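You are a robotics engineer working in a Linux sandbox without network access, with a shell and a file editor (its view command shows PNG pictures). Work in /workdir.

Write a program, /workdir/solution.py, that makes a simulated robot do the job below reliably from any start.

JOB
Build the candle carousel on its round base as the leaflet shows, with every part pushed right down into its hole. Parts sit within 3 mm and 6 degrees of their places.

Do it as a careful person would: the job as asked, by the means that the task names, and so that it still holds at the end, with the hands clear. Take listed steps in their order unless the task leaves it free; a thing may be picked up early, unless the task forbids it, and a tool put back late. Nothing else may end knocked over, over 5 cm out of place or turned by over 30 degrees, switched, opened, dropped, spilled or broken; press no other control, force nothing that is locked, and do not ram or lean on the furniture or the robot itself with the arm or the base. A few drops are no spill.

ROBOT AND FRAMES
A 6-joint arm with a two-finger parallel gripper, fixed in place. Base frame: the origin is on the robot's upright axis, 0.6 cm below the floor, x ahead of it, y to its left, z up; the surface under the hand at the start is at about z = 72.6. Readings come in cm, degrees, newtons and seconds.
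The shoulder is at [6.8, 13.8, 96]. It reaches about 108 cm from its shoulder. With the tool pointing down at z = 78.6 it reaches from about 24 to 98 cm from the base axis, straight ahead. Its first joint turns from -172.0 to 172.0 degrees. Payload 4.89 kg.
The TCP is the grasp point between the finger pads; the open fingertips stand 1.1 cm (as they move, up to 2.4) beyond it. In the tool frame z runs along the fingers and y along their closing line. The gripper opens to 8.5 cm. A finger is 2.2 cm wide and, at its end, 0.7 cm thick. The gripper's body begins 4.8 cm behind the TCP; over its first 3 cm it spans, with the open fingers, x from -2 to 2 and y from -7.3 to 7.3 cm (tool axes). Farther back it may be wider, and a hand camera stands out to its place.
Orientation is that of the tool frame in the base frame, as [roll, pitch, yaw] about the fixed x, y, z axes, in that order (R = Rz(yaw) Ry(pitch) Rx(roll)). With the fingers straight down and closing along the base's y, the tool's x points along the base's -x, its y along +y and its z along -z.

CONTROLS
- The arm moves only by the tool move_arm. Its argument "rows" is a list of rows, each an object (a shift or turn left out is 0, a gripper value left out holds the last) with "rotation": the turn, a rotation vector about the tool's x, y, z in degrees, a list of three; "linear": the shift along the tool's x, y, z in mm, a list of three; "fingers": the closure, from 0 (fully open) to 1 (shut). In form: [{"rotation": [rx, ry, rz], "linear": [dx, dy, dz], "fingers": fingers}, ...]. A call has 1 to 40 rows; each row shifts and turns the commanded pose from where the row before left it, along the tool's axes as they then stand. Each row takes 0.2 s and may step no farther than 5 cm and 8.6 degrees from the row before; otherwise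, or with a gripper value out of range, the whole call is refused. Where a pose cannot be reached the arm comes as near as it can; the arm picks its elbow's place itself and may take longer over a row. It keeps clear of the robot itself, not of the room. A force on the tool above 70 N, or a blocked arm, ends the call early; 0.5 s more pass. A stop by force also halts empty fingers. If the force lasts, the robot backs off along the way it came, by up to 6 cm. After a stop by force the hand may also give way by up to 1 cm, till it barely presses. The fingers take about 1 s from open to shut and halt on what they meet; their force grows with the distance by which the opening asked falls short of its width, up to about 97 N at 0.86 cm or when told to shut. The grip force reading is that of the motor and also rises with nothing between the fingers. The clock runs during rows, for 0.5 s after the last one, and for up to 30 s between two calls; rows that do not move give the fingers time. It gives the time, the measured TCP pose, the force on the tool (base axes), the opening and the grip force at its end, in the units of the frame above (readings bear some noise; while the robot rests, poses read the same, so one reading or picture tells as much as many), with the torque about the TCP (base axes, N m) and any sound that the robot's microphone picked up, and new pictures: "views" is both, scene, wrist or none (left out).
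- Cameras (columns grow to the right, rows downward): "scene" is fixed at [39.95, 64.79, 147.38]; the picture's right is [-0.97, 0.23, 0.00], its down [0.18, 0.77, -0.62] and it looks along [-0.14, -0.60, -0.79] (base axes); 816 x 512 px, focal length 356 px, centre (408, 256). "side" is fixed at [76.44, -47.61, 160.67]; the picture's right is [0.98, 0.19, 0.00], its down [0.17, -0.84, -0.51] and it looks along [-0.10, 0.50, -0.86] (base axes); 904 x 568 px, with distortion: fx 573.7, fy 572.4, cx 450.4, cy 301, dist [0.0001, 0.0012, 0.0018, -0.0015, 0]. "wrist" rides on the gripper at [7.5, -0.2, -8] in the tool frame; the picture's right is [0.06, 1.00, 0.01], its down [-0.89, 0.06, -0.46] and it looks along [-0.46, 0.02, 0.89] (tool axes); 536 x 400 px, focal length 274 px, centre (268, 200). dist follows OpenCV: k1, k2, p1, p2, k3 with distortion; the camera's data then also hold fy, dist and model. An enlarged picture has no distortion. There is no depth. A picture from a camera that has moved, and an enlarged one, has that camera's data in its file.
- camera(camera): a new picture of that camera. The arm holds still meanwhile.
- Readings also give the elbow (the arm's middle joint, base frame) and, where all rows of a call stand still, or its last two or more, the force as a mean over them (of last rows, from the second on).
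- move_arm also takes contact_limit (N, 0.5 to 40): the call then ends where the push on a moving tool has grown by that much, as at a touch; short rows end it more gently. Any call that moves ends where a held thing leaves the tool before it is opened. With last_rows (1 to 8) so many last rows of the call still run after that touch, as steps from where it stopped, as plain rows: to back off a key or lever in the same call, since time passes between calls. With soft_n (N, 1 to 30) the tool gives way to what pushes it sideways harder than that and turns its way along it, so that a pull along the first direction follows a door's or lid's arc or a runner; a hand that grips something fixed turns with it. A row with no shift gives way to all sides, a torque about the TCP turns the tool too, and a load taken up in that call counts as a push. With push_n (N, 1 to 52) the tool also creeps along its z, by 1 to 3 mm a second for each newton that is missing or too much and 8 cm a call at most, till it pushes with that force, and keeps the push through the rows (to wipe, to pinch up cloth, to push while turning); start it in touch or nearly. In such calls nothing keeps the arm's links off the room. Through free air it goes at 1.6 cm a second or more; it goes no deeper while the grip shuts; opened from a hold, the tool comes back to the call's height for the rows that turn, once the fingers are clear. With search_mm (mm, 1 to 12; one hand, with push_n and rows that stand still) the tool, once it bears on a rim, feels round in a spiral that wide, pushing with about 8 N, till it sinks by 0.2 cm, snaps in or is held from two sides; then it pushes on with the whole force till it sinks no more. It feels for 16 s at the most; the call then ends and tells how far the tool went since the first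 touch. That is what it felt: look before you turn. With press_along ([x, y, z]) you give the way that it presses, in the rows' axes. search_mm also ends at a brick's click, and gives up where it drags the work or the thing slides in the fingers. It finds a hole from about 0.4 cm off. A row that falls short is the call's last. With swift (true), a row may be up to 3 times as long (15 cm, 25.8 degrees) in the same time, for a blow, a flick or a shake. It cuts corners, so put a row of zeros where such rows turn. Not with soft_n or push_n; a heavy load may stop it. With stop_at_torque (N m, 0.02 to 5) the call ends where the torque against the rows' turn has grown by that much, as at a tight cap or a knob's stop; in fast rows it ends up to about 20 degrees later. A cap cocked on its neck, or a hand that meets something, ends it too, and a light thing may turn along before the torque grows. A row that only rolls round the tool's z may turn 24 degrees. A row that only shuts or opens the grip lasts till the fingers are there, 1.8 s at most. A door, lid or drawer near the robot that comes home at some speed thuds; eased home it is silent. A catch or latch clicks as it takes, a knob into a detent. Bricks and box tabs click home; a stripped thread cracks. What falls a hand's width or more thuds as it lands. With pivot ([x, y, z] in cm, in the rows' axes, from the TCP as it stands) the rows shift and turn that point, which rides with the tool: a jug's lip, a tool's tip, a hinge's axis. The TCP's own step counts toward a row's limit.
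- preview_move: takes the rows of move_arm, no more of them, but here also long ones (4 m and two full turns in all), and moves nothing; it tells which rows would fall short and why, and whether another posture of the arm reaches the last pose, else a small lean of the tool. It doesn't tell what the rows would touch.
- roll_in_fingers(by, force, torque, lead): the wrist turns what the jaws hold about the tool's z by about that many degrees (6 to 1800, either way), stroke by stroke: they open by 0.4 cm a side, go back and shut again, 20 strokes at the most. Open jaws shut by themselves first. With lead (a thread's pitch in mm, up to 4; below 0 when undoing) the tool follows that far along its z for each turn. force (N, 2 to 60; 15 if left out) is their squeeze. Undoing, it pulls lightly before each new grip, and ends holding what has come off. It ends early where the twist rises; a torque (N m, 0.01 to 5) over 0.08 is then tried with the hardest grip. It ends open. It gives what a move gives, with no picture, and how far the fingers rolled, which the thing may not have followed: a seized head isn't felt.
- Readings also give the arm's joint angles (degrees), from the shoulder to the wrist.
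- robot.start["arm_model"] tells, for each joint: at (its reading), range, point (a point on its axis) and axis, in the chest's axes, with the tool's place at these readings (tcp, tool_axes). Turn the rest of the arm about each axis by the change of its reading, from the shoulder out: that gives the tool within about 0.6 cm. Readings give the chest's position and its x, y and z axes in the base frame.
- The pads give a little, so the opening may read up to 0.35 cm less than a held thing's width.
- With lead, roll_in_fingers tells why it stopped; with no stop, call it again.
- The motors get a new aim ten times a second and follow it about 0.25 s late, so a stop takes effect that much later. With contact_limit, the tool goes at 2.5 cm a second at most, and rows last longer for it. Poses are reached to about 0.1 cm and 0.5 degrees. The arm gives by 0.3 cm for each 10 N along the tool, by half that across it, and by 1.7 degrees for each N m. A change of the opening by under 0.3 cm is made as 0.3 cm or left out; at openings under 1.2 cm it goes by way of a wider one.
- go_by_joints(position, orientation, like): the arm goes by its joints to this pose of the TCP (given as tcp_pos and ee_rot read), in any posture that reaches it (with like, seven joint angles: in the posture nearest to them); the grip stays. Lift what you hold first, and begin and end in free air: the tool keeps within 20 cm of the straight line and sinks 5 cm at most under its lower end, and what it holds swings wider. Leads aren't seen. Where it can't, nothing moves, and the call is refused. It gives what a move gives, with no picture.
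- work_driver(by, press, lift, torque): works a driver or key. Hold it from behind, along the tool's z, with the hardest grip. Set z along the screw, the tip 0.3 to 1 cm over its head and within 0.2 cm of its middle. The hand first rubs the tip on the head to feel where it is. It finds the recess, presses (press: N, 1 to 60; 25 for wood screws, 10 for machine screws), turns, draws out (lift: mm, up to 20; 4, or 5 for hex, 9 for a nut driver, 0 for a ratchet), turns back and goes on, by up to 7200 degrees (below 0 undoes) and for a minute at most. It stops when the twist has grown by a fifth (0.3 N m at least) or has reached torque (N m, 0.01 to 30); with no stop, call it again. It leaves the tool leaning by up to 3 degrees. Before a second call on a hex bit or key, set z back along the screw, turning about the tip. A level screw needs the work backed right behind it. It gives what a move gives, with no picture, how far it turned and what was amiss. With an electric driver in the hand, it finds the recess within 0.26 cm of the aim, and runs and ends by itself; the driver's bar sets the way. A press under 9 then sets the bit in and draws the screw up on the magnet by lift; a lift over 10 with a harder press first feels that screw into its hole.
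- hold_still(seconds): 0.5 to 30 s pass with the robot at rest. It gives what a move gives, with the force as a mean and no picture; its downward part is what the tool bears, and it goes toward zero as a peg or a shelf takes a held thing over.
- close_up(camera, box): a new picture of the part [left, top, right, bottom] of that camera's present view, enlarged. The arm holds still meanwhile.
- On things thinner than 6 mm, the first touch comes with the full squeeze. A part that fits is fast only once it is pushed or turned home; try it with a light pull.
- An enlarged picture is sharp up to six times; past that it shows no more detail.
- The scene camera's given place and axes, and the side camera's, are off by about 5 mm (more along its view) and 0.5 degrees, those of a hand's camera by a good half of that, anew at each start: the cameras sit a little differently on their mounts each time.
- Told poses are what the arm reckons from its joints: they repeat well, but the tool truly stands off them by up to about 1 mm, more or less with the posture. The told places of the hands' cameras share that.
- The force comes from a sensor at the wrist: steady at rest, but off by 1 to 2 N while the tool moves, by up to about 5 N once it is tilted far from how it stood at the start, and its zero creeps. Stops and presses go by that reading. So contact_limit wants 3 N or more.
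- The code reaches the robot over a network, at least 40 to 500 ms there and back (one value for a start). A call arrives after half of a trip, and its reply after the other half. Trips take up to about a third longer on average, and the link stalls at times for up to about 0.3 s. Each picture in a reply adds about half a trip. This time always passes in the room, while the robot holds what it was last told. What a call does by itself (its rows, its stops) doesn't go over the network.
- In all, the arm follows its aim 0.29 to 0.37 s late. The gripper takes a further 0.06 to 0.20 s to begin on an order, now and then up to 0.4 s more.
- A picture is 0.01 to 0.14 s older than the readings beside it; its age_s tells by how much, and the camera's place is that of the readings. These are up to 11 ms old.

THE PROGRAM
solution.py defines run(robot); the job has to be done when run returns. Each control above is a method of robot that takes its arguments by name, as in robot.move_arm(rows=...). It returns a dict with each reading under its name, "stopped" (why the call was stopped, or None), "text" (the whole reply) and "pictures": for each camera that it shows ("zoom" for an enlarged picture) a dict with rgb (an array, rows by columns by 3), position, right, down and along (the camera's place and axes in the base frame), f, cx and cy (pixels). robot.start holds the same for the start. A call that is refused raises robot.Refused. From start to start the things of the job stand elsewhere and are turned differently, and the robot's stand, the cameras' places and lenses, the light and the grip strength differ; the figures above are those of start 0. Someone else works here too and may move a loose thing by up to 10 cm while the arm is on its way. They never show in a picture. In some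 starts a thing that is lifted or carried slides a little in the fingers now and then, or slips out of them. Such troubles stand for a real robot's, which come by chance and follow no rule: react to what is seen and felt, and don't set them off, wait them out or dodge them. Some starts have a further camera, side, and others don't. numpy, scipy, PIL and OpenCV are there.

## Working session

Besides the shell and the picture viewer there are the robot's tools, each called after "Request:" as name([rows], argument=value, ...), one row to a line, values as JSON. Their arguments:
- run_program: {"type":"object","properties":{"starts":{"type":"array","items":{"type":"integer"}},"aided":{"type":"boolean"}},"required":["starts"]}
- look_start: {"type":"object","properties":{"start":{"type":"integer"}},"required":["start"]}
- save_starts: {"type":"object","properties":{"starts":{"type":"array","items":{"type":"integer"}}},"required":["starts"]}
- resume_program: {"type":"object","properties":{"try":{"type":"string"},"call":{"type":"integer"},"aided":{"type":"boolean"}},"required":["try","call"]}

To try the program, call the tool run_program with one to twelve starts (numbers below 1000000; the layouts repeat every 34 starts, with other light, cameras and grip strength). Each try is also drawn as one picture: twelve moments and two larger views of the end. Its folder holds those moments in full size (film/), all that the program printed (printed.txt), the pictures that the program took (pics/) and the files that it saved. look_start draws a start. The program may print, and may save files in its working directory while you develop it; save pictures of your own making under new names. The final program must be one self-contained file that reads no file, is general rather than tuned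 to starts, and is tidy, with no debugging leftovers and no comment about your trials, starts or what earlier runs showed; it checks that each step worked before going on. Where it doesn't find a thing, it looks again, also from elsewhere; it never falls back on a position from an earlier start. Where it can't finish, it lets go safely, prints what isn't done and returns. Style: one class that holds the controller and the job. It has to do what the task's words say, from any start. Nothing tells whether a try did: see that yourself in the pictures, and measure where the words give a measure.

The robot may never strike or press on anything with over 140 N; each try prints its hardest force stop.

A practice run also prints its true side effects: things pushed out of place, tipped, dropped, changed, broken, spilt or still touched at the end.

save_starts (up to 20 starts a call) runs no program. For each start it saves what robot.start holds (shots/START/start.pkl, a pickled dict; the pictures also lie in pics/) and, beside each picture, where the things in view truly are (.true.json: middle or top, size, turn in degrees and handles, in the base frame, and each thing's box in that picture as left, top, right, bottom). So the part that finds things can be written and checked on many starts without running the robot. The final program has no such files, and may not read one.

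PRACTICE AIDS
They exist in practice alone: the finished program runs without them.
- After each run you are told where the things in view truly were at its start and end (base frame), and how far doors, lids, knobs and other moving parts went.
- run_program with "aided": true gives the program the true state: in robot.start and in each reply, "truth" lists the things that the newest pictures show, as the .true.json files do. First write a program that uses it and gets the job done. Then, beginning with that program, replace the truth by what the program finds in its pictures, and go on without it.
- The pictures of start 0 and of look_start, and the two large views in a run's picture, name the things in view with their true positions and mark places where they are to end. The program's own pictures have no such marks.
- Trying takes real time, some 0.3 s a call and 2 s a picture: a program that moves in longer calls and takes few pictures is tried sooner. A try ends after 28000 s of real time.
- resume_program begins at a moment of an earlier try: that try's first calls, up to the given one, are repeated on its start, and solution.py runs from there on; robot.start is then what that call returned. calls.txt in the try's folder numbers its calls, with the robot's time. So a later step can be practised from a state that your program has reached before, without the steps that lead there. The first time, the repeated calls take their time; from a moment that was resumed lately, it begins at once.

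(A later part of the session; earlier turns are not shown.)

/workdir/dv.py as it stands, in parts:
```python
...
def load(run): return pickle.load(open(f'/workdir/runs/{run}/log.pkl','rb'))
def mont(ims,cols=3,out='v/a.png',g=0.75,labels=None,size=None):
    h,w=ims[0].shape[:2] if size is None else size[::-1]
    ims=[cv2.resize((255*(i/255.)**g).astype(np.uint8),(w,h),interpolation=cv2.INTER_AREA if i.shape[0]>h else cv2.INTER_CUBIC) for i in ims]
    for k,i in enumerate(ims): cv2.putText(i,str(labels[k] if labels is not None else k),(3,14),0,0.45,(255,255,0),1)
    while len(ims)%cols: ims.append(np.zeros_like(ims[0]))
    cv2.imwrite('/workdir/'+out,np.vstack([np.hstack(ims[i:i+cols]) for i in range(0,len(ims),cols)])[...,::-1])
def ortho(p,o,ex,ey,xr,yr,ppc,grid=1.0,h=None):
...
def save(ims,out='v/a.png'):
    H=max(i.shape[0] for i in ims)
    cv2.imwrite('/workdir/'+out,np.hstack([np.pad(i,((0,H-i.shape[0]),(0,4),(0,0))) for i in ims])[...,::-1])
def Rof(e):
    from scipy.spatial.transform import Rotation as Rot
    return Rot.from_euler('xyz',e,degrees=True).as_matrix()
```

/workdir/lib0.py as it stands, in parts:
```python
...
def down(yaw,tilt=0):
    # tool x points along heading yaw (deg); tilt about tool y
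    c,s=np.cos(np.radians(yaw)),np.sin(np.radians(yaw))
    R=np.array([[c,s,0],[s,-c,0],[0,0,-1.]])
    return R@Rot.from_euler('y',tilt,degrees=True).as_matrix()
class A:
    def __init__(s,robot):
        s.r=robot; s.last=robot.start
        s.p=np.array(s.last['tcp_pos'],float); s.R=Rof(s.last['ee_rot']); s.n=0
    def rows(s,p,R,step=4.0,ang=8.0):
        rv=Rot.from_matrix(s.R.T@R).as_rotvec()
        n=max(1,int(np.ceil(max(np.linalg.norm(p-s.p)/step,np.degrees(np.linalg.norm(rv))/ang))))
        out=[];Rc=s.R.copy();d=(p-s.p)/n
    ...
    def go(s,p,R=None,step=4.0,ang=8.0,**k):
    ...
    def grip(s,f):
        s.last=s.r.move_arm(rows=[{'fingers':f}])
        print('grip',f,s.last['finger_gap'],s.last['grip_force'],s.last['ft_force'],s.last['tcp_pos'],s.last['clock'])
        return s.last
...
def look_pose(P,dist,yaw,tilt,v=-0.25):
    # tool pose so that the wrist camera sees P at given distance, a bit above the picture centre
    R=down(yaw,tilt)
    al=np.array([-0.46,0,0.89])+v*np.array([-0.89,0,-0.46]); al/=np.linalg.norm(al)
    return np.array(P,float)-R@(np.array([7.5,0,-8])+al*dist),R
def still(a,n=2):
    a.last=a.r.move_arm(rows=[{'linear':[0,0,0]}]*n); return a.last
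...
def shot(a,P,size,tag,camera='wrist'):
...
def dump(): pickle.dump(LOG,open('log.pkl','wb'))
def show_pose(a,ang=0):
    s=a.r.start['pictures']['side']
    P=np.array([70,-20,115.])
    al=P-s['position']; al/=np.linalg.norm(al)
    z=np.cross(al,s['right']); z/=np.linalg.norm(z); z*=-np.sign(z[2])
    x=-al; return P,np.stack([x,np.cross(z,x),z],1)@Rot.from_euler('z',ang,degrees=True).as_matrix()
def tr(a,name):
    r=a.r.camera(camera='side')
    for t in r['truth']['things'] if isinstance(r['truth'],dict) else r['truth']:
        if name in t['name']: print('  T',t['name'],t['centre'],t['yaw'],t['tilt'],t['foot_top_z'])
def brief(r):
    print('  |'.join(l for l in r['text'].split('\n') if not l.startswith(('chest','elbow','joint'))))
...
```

View /workdir/v/a.png

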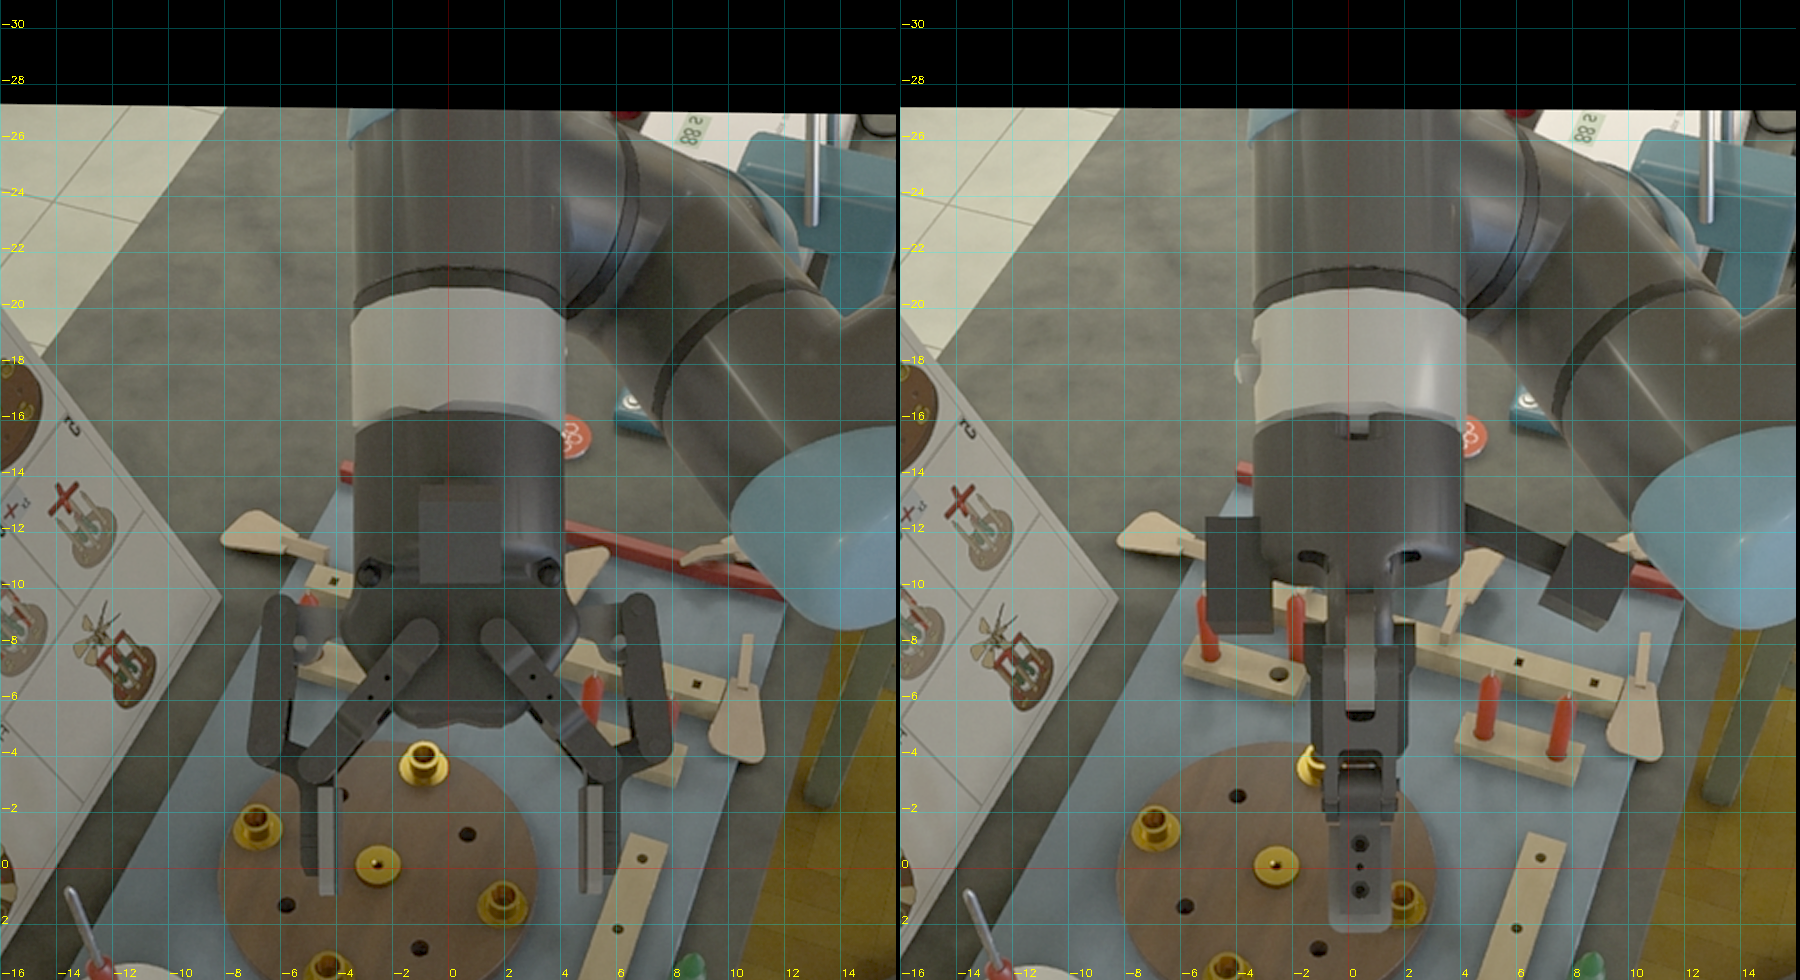

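View /workdir/v/b.png

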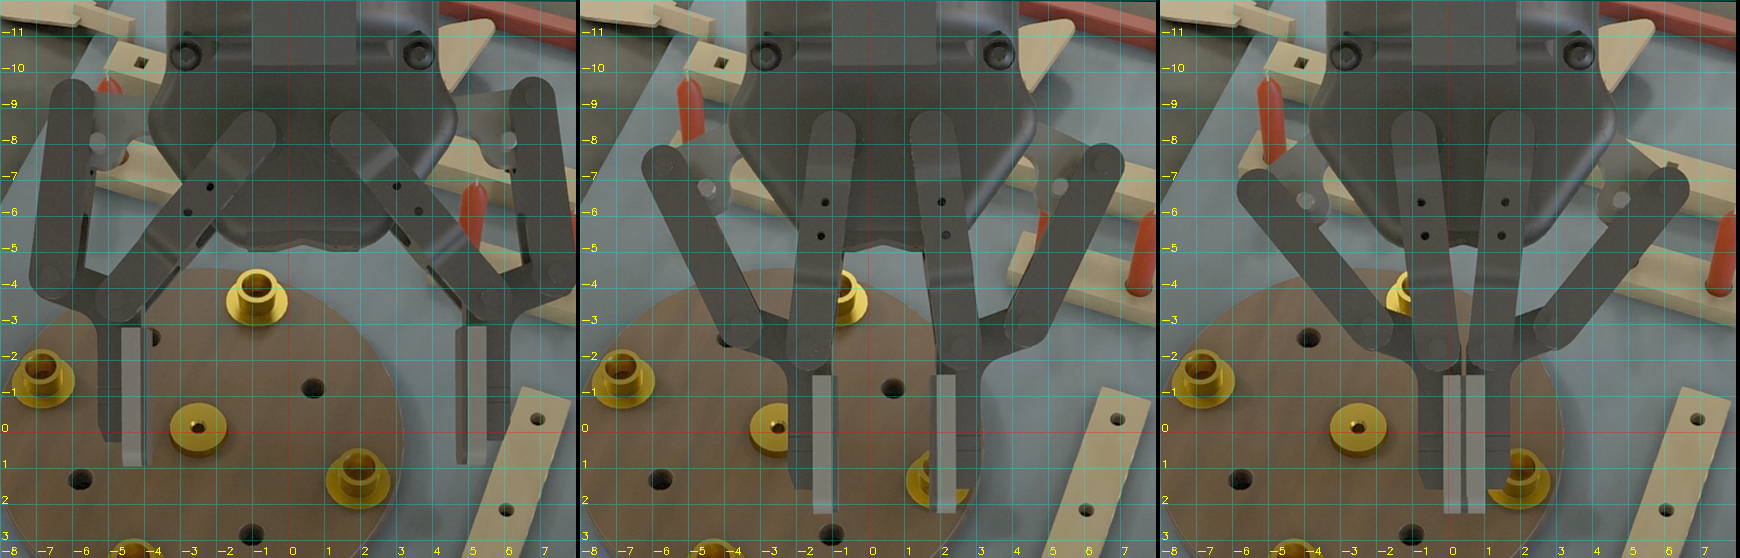

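View /workdir/v/c.png

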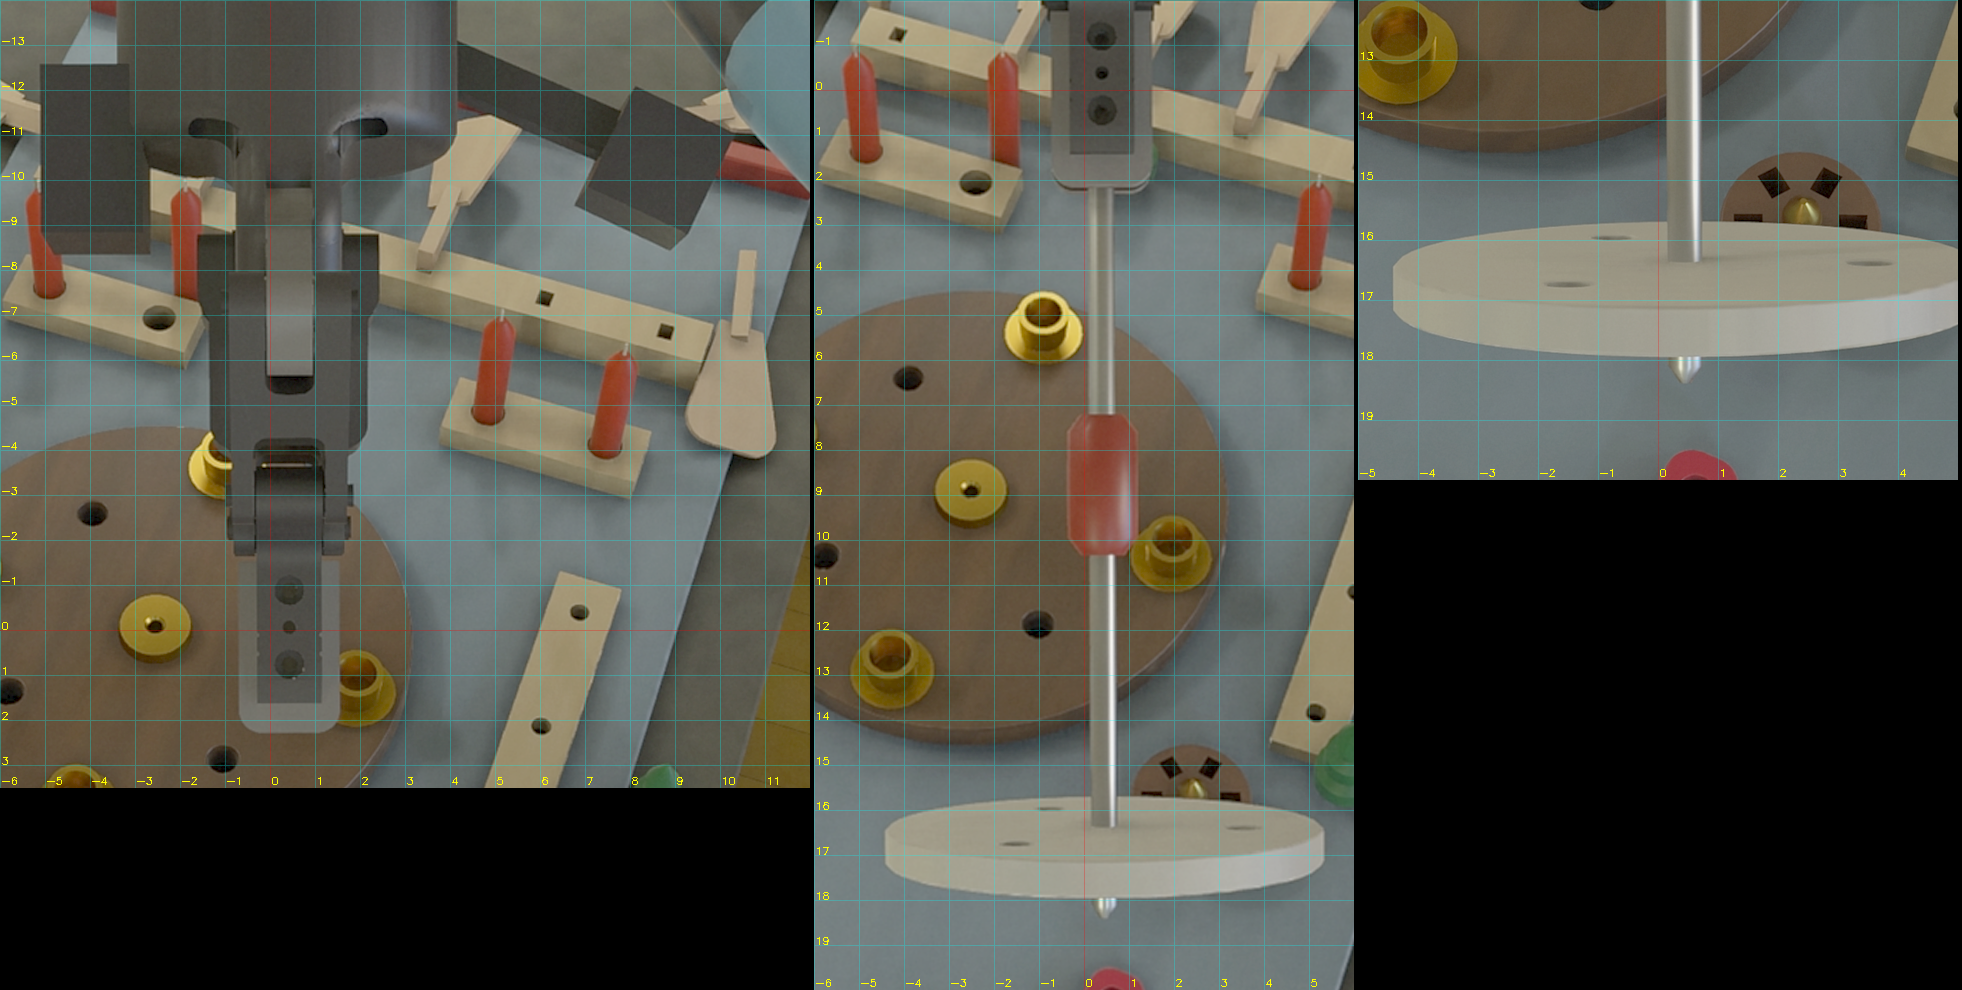

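```bash
cd /workdir; cat lib0.py > solution.py; cat >> solution.py <<'E'
def run(robot):
    a=A(robot)
    B=np.array([69.65,4.65,73.4]); al=np.radians(31.5); ex=np.array([np.cos(al),np.sin(al),0]); ey=np.array([-ex[1],ex[0],0])
    for (x,y) in [(-8,-22),(8,-20),(-12,0),(10,5),(-10,22),(8,22),(0,40)]:
        for yaw,tilt in [(211,0),(211,-28)]:
            Q=B+x*ex+y*ey; p,R=look_pose(Q,40,yaw,tilt); a.go(p,R); still(a); shot(a,Q,28,f'fix{x},{y}')
    for tilt,yaw in ((0,211),(-20,211),(-15,270),(-15,150)):
        p,R=look_pose(B,62,yaw,tilt); a.go(p,R); still(a); shot(a,B,200,'wide')
    def show(name,xy,z,yaw,op,mid,size,angs=(90,),under=False):
        R0=down(yaw); a.grip(1-op/8.5)
        a.go([*xy,105],R0); a.go([*xy,z+4],R0); a.go([*xy,z],R0,step=1.5); a.grip(1)
        a.go([*xy,z+4],R0,step=1); tr(a,name); a.go([xy[0]-3,xy[1],110],R0)
        for ang in angs:
            P,R=show_pose(a,ang)
            a.go(P-R@mid,R); still(a); shot(a,P,size,name+str(ang),'side')
        shot(a,P,size,name+'w')
        if under:
            P,R=show_pose(a,angs[-1]); s=robot.start['pictures']['side']
            R=Rot.from_rotvec(s['right']*np.radians(-32)).as_matrix()@R
            a.go(P-R@mid,R); still(a); shot(a,P,size,name+'under','side')
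        a.go([xy[0]-3,xy[1],110],R0); a.go([*xy,z+4],R0); brief(a.go([*xy,z],R0,step=0.5,contact_limit=6)); a.grip(1-op/8.5); a.go([*xy,105],R0); tr(a,name)
    show('tree',(57.7,-10.6),77.6,211,4,np.array([0,0,2]),8)
    show('pillar',(87.1,-14.3),87.5,256,4,np.array([0,0,7]),17)
    show('candle',(53.2,13.0),80.5,211,3,np.array([0,0,4]),9)
    show('hub',(63.9,-10.8),76.8,256,6.5,np.array([0,0,2]),8,under=True)
    show('cross',(72.3-4*np.cos(np.radians(81)),-22.7-4*np.sin(np.radians(81))),75.95,261,4,np.array([-4,0,2]),14,under=True)
    dump()
E
```

```text
(no output)
```

Request:
resume_program(try="007_start0", call=68, aided=true)

```text
start 0: the program crashed; ended at 80 s after 2 calls; force stops 0; side effects: none; picture: runs/008_start0/film.png
truly, at the start (base frame, cm): carousel turntable middle [87.0, -4.5, 83.5], turned -84.0 degrees; small turned tree middle [57.7, -10.7, 76.4], turned -114.0 degrees; small turned tree middle [51.7, -7.5, 75.5], turned -85.0 degrees; small turned tree middle [59.4, 20.5, 76.4], turned 138.0 degrees; turned pillar middle [87.1, -14.4, 81.5], turned -59.0 degrees; turned pillar middle [92.3, -11.3, 81.5], turned 90.0 degrees; turned pillar middle [89.9, -19.0, 81.5], turned -59.0 degrees; turned pillar middle [95.1, -15.8, 81.5], turned 125.0 degrees; carousel cross middle [72.3, -22.8, 73.9], turned 36.0 degrees; thin candle middle [48.7, 10.1, 77.3], turned 103.0 degrees; thin candle middle [53.2, 12.9, 77.3], turned -16.0 degrees; thin candle middle [64.7, 22.5, 77.3], turned 4.0 degrees; thin candle middle [70.9, 23.7, 77.3], turned 76.0 degrees; vane hub middle [63.9, -10.9, 75.5], turned 132.0 degrees; wooden vane middle [41.2, 14.1, 74.2], turned -69.0 degrees; wooden vane middle [37.4,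 27.9, 74.5], turned 159.0 degrees
truly, at the end (base frame, cm): carousel turntable middle [69.6, 4.5, 84.0], turned -82.0 degrees; small turned tree middle [57.7, -10.7, 76.4], turned -114.0 degrees; small turned tree middle [51.7, -7.5, 75.5], turned -85.0 degrees; small turned tree middle [59.4, 20.5, 76.4], turned 138.0 degrees; turned pillar middle [87.1, -14.4, 81.5], turned -59.0 degrees; turned pillar middle [92.3, -11.3, 81.5], turned 90.0 degrees; turned pillar middle [89.9, -19.0, 81.5], turned -59.0 degrees; turned pillar middle [95.1, -15.8, 81.5], turned 125.0 degrees; carousel cross middle [72.3, -22.8, 73.9], turned 36.0 degrees; thin candle middle [48.7, 10.1, 77.3], turned 103.0 degrees; thin candle middle [53.2, 12.9, 77.3], turned -16.0 degrees; thin candle middle [64.7, 22.5, 77.3], turned 4.0 degrees; thin candle middle [70.9, 23.7, 77.3], turned 76.0 degrees; vane hub middle [63.9, -10.9, 75.5], turned 132.0 degrees; wooden vane middle [41.2, 14.1, 74.2], turned -69.0 degrees; wooden vane middle [37.4, 27.9, 74.5], turned 158.0 degrees
go [ 72.87 -19.16 104.33] [72.87, -19.08, 104.19] [179.8, 0.1, -149.1] [-0.8, 0.5, -0.3] None 77.9
Traceback (most recent call last):
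  File "solution.py", line 87, in run
    Q=B+x*ex+y*ey; p,R=look_pose(Q,40,yaw,tilt); a.go(p,R); still(a); shot(a,Q,28,f'fix{x},{y}')
                                                                      ~~~~^^^^^^^^^^^^^^^^^^^^^^
  File "solution.py", line 59, in shot
    c=wcam(a) if camera=='wrist' else a.r.start['pictures'][camera]
      ~~~~^^^
  File "solution.py", line 52, in wcam
    st=a.r.start; c=st['pictures']['wrist']; R0=Rof(st['ee_rot']); p0=np.array(st['tcp_pos'])
                    ~~~~~~~~~~~~~~^^^^^^^^^
KeyError: 'wrist'
```

```bash
cd /workdir; python3 - <<'E'
for f in ('lib0.py','solution.py'):
    s=open(f).read()
    s=s.replace("s.r=robot; s.last=robot.start\n","s.r=robot; s.last=robot.start\n        if len(s.last['pictures'])<3:\n            print(list(s.last.keys()))\n            for c in ('wrist','side'): s.last['pictures'].update(robot.camera(camera=c)['pictures'])\n")
    open(f,'w').write(s)
E
```

```text
(no output)
```

Request:
resume_program(try="007_start0", call=68, aided=true)

```text
start 0: the program ran to its end; ended at 289 s after 152 calls; force stops 0; side effects: carousel tree on the floor; picture: runs/009_start0/film.png
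truly, at the start (base frame, cm): carousel turntable middle [87.0, -4.5, 83.5], turned -84.0 degrees; small turned tree middle [57.7, -10.7, 76.4], turned -114.0 degrees; small turned tree middle [51.7, -7.5, 75.5], turned -85.0 degrees; small turned tree middle [59.4, 20.5, 76.4], turned 138.0 degrees; turned pillar middle [87.1, -14.4, 81.5], turned -59.0 degrees; turned pillar middle [92.3, -11.3, 81.5], turned 90.0 degrees; turned pillar middle [89.9, -19.0, 81.5], turned -59.0 degrees; turned pillar middle [95.1, -15.8, 81.5], turned 125.0 degrees; carousel cross middle [72.3, -22.8, 73.9], turned 36.0 degrees; thin candle middle [48.7, 10.1, 77.3], turned 103.0 degrees; thin candle middle [53.2, 12.9, 77.3], turned -16.0 degrees; thin candle middle [64.7, 22.5, 77.3], turned 4.0 degrees; thin candle middle [70.9, 23.7, 77.3], turned 76.0 degrees; vane hub middle [63.9, -10.9, 75.5], turned 132.0 degrees; wooden vane middle [41.2, 14.1, 74.2], turned -69.0 degrees; wooden vane middle [37.4, 27.9, 74.5], turned 159.0 degrees
truly, at the end (base frame, cm): carousel turntable middle [69.6, 4.5, 84.0], turned -82.0 degrees; small turned tree middle [20.8, -4.9, 5.6], turned 4.0 degrees; small turned tree middle [51.7, -7.5, 75.5], turned -85.0 degrees; small turned tree middle [59.4, 20.5, 76.4], turned 138.0 degrees; turned pillar middle [87.1, -14.5, 81.5], turned -59.0 degrees; turned pillar middle [92.3, -11.3, 81.5], turned 90.0 degrees; turned pillar middle [89.9, -19.0, 81.5], turned -59.0 degrees; turned pillar middle [95.1, -15.8, 81.5], turned 125.0 degrees; carousel cross middle [72.2, -22.8, 73.9], turned 36.0 degrees; thin candle middle [48.7, 10.1, 77.3], turned 103.0 degrees; thin candle middle [53.2, 12.9, 77.3], turned -14.0 degrees; thin candle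 middle [64.7, 22.5, 77.3], turned 4.0 degrees; thin candle middle [70.9, 23.7, 77.3], turned 76.0 degrees; vane hub middle [63.7, -9.9, 75.5], turned 131.0 degrees; wooden vane middle [41.2, 14.1, 74.2], turned -70.0 degrees; wooden vane middle [37.4, 27.9, 74.5], turned 158.0 degrees
.3, -1.3] None 238.7
go [ 69.67 -18.33 116.05] [69.69, -18.32, 115.95] [-122.1, -0.8, -168.2] [3.2, 1.7, 0.2] None 241.7
go [ 69.61 -18.04 114.99] [69.62, -18.08, 114.85] [-91.6, -0.9, -168.8] [4.9, 3.5, 0.2] None 244.6
go [ 60.9 -10.8 110. ] [60.89, -10.67, 110.21] [179.5, 1.8, -104.2] [-0.3, 0.3, -0.7] None 249.4
go [ 63.9 -10.8  80.8] [63.8, -9.84, 80.95] [179.6, 1.7, -104.2] [-0.2, 0.2, -1.9] None 251.7
go [ 63.9 -10.8  76.8] [63.78, -9.73, 76.87] [179.6, 1.7, -104.2] [0.2, -0.1, 0.0] None 254.0
clock: 254.0  |tcp_pos: [63.78, -9.73, 76.87]  |ee_rot: [179.6, 1.7, -104.2]  |ft_force: [0.2, -0.1, 0.0]  |moment: [0.01, 0.04, 0.0]  |finger_gap: 4.6  |grip_force: 90.5
grip 0.23529411764705888 6.52 0.1 [0.5, -0.2, 0.0] [63.78, -9.73, 76.88] 255.3
go [ 63.9 -10.8 105. ] [63.81, -10.5, 105.12] [179.6, 1.7, -104.2] [-0.5, 0.6, -1.4] None 257.6
  T vane hub [63.7, -9.9, 75.5] 131.0 0 [73.4, 77.5]
grip 0.5294117647058824 4.0 0.2 [-0.3, 0.6, -1.5] [63.81, -10.52, 105.12] 259.1
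go [ 71.67 -26.65 105.  ] [71.66, -26.41, 104.59] [179.7, 1.9, -99.3] [-0.6, 0.2, -0.3] None 260.8
go [ 71.67 -26.65  79.95] [71.57, -25.67, 79.51] [179.7, 1.9, -99.3] [0.5, 1.0, -0.1] None 263.0
go [ 71.67 -26.65  75.95] [71.59, -25.55, 76.65] [179.8, 1.4, -99.3] [-5.6, 2.3, 22.4] None 264.3
grip 1 0.0 49.0 [-1.5, -0.2, 1.1] [71.7, -25.59, 76.8] 265.8
go [ 71.67 -26.65  79.95] [71.77, -25.75, 80.85] [179.8, 1.5, -99.2] [0.0, -0.5, -1.5] None 267.3
  T carousel cross [72.2, -22.8, 73.9] 36.0 0 [73.4, 74.4]
go [ 68.67 -26.65 110.  ] [68.68, -26.49, 110.82] [179.8, 1.5, -99.2] [-0.8, 0.1, -1.4] None 269.8
go [ 65.76 -19.14 116.12] [65.8, -19.12, 117.24] [-123.2, -0.3, -168.4] [3.1, 2.1, 0.8] None 272.7
go [ 65.69 -18.81 115.07] [65.74, -18.69, 116.07] [-91.4, -0.8, -168.8] [4.3, 4.0, -0.5] None 275.6
go [ 68.67 -26.65 110.  ] [68.66, -26.47, 110.89] [180.0, 1.2, -99.2] [0.1, -0.1, -0.8] None 280.5
go [ 71.67 -26.65  79.95] [71.74, -25.7, 80.78] [179.9, 1.1, -99.2] [-0.2, -0.5, -1.0] None 283.0
go [ 71.67 -26.65  75.95] [71.78, -25.62, 76.84] [180.0, 1.1, -99.2] [-0.9, 0.2, -0.6] None 285.3
clock: 285.3  |tcp_pos: [71.78, -25.62, 76.84]  |ee_rot: [180.0, 1.1, -99.2]  |ft_force: [-0.9, 0.2, -0.6]  |moment: [-0.04, -0.12, 0.0]  |finger_gap: 0.0  |grip_force: 76.4
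grip 0.5294117647058824 4.0 0.1 [-1.2, -0.1, -0.8] [71.77, -25.63, 76.84] 286.8
go [ 71.67 -26.65 105.  ] [71.7, -26.38, 105.84] [180.0, 1.6, -99.2] [-1.1, 0.5, -1.7] None 289.1
  T carousel cross [72.2, -22.8, 73.9] 36.0 0 [73.4, 74.4]
```

```bash
cd /workdir; grep -E "^(grip|  T)" runs/009_start0/printed.txt | cut -c1-200; python3 -c "
from dv import *
A=load('009_start0')
print([(i,a['tag']) for i,a in enumerate(A)])
I={a['tag']:i for i,a in enumerate(A)}
def v(i,ax,xr,yr,ppc,g):
    a=A[I[i]];R=Rof(a['last']['ee_rot']);return ortho(a['pic'],a['last']['tcp_pos']+R@[0.4,0,-0.15],R[:,ax],R[:,2],xr,yr,ppc,g)
save([v('tree90',0,(-2,2),(-2,5),120,.5),v('pillar90',0,(-2,2),(-2,15),70,.5),v('candle90',0,(-1.5,1.5),(-1,8),100,.5),v('hub90',0,(-3,3),(-1,5),100,.5)])
mont([A[I[k]]['pic']['rgb'] for k in ('treew','pillarw','candlew','hubw','hubunder')],out='v/b.png')
"
```

```text
grip 0.5294117647058824 4.0 0.0 [1.1, 0.0, -1.0] [52.21, 14.61, 122.2] 144.3
grip 1 2.52 97.0 [0.0, 0.1, 0.1] [57.76, -10.36, 77.49] 152.5
  T small turned tree [57.5, -10.5, 80.5] -114.0 6 [77.4, 83.6]
  T small turned tree [51.7, -7.5, 75.5] -85.0 0 [72.6, 78.5]
  T small turned tree [59.4, 20.5, 76.4] 138.0 0 [73.4, 79.3]
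grip 0.5294117647058824 3.96 0.1 [0.1, -0.7, 0.1] [57.77, -10.49, 77.49] 169.5
  T small turned tree [20.8, -5.0, 5.6] 4.0 101 [3.6, 7.7]
  T small turned tree [51.7, -7.5, 75.5] -85.0 0 [72.6, 78.5]
  T small turned tree [59.4, 20.5, 76.4] 138.0 0 [73.4, 79.3]
grip 0.5294117647058824 3.96 0.0 [-0.8, -0.4, -0.7] [57.69, -10.57, 104.85] 172.7
grip 1 1.68 96.9 [0.2, 0.4, -0.1] [87.11, -14.2, 87.34] 179.8
  T turned pillar [87.1, -14.5, 85.5] -59.0 0 [77.8, 93.3]
  T turned pillar [92.3, -11.3, 81.5] 90.0 0 [73.7, 89.2]
  T turned pillar [89.9, -19.0, 81.5] -59.0 0 [73.7, 89.2]
  T turned pillar [95.1, -15.8, 81.5] 125.0 0 [73.7, 89.2]
grip 0.5294117647058824 4.0 0.0 [-0.6, -0.6, -1.1] [87.13, -14.26, 87.35] 195.8
  T turned pillar [87.1, -14.5, 81.5] -59.0 0 [73.7, 89.2]
  T turned pillar [92.3, -11.3, 81.5] 90.0 0 [73.7, 89.2]
  T turned pillar [89.9, -19.0, 81.5] -59.0 0 [73.7, 89.2]
  T turned pillar [95.1, -15.8, 81.5] 125.0 0 [73.7, 89.2]
grip 0.6470588235294117 3.0 0.0 [0.3, 0.6, -1.4] [87.11, -14.31, 104.87] 199.0
grip 1 1.32 97.0 [0.2, 0.0, -0.1] [53.29, 13.1, 80.46] 206.8
  T thin candle [48.7, 10.1, 77.3] 103.0 0 [73.4, 81.2]
  T thin candle [53.1, 13.0, 81.3] -16.0 0 [77.5, 85.2]
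  T thin candle [64.7, 22.5, 77.3] 4.0 0 [73.4, 81.2]
  T thin candle [70.9, 23.7, 77.3] 76.0 0 [73.4, 81.2]
grip 0.6470588235294117 3.04 0.1 [-0.5, 0.0, -0.4] [53.23, 13.11, 80.42] 223.4
  T thin candle [48.7, 10.1, 77.3] 103.0 0 [73.4, 81.2]
  T thin candle [53.2, 12.9, 77.3] -14.0 0 [73.4, 81.2]
  T thin candle [64.7, 22.5, 77.3] 4.0 0 [73.4, 81.2]
  T thin candle [70.9, 23.7, 77.3] 76.0 0 [73.4, 81.2]
grip 0.23529411764705888 6.52 0.0 [-0.5, -0.4, -2.0] [53.21, 13.07, 104.97] 227.2
grip 1 4.6 91.3 [-0.2, 0.4, -0.7] [63.96, -10.63, 76.64] 234.7
  T vane hub [63.8, -10.9, 79.4] 132.0 0 [77.4, 81.4]
grip 0.23529411764705888 6.52 0.1 [0.5, -0.2, 0.0] [63.78, -9.73, 76.88] 255.3
  T vane hub [63.7, -9.9, 75.5] 131.0 0 [73.4, 77.5]
grip 0.5294117647058824 4.0 0.2 [-0.3, 0.6, -1.5] [63.81, -10.52, 105.12] 259.1
grip 1 0.0 49.0 [-1.5, -0.2, 1.1] [71.7, -25.59, 76.8] 265.8
  T carousel cross [72.2, -22.8, 73.9] 36.0 0 [73.4, 74.4]
grip 0.5294117647058824 4.0 0.1 [-1.2, -0.1, -0.8] [71.77, -25.63, 76.84] 286.8
  T carousel cross [72.2, -22.8, 73.9] 36.0 0 [73.4, 74.4]
[(0, 'fix-8,-22'), (1, 'fix-8,-22'), (2, 'fix8,-20'), (3, 'fix8,-20'), (4, 'fix-12,0'), (5, 'fix-12,0'), (6, 'fix10,5'), (7, 'fix10,5'), (8, 'fix-10,22'), (9, 'fix-10,22'), (10, 'fix8,22'), (11, 'fix8,22'), (12, 'fix0,40'), (13, 'fix0,40'), (14, 'wide'), (15, 'wide'), (16, 'wide'), (17, 'wide'), (18, 'tree90'), (19, 'treew'), (20, 'pillar90'), (21, 'pillarw'), (22, 'candle90'), (23, 'candlew'), (24, 'hub90'), (25, 'hubw'), (26, 'hubunder'), (27, 'cross90'), (28, 'crossw'), (29, 'crossunder')]
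```

View /workdir/v/a.png

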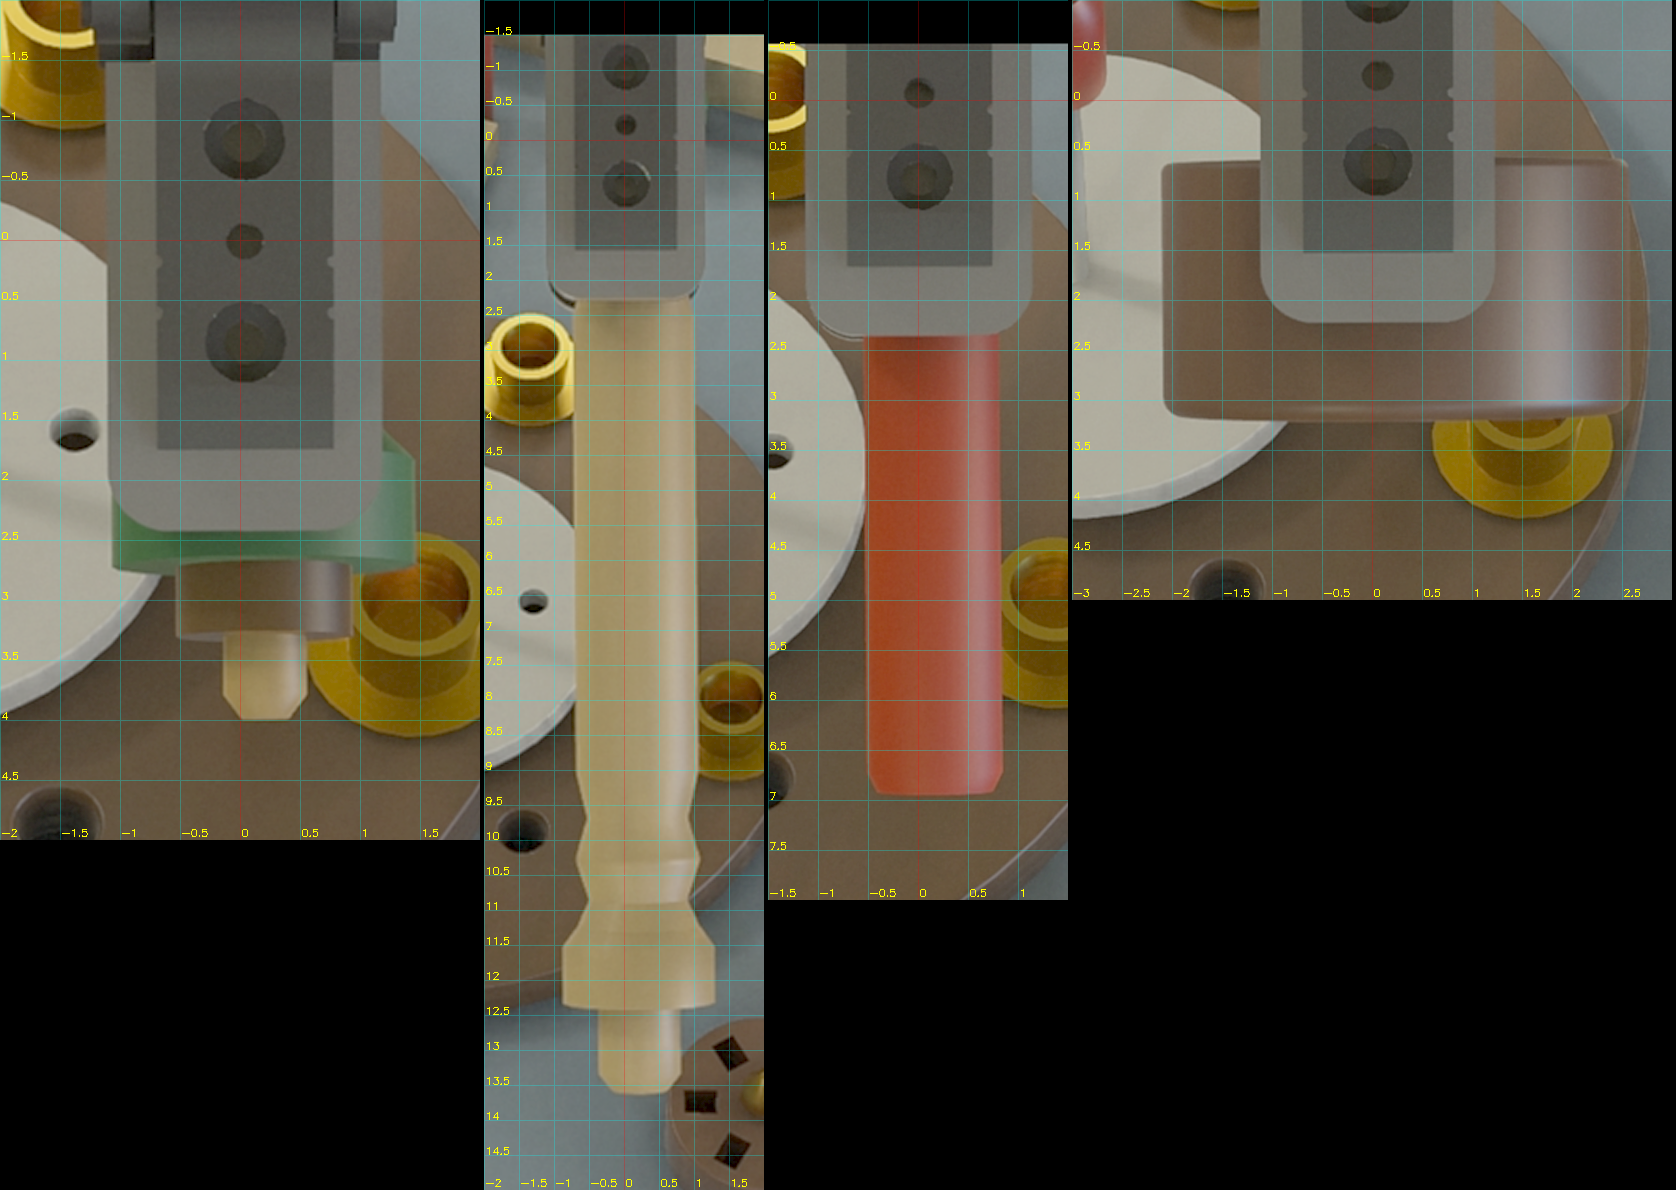

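View /workdir/v/b.png

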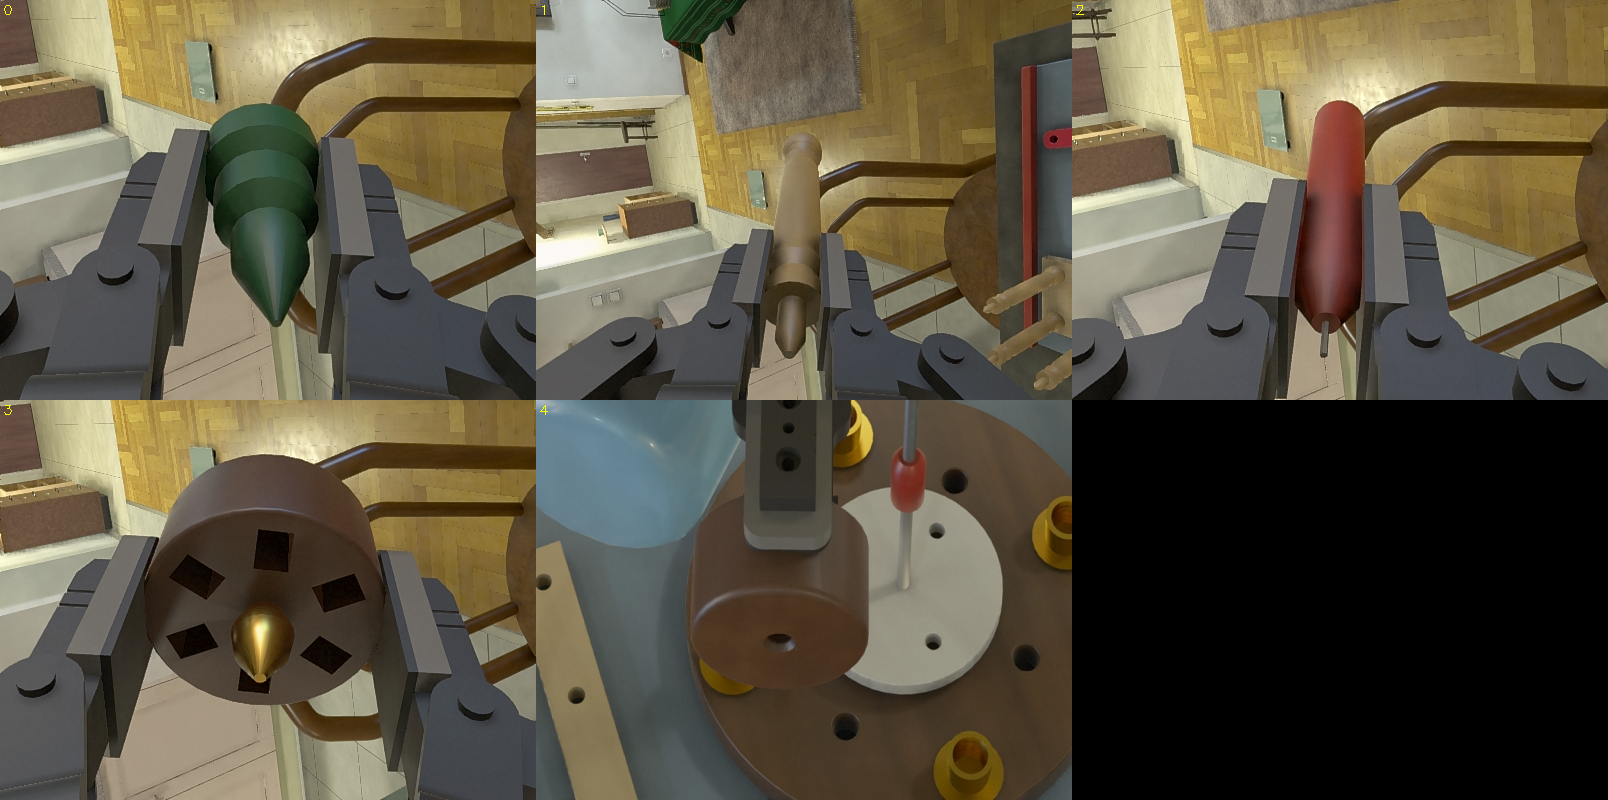

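```bash
cd /workdir; cat > t1.py <<'E'
from dv import *
A=load('009_start0'); h=np.load('h_0.npy')
B=np.array([69.653,4.658,73.42]); al=np.radians(31.5); ex=np.array([np.cos(al),np.sin(al),0]); ey=np.array([-ex[1],ex[0],0]); ez=np.array([0,0,1.])
E
python3 -c "
from t1 import *
save([ortho(A[14]['pic'],B,ey,ex,(-50,66),(-28,46),16,5,h)])
mont([A[i]['pic']['rgb'] for i in range(12)],out='v/b.png')
"
```

```text
(no output)
```

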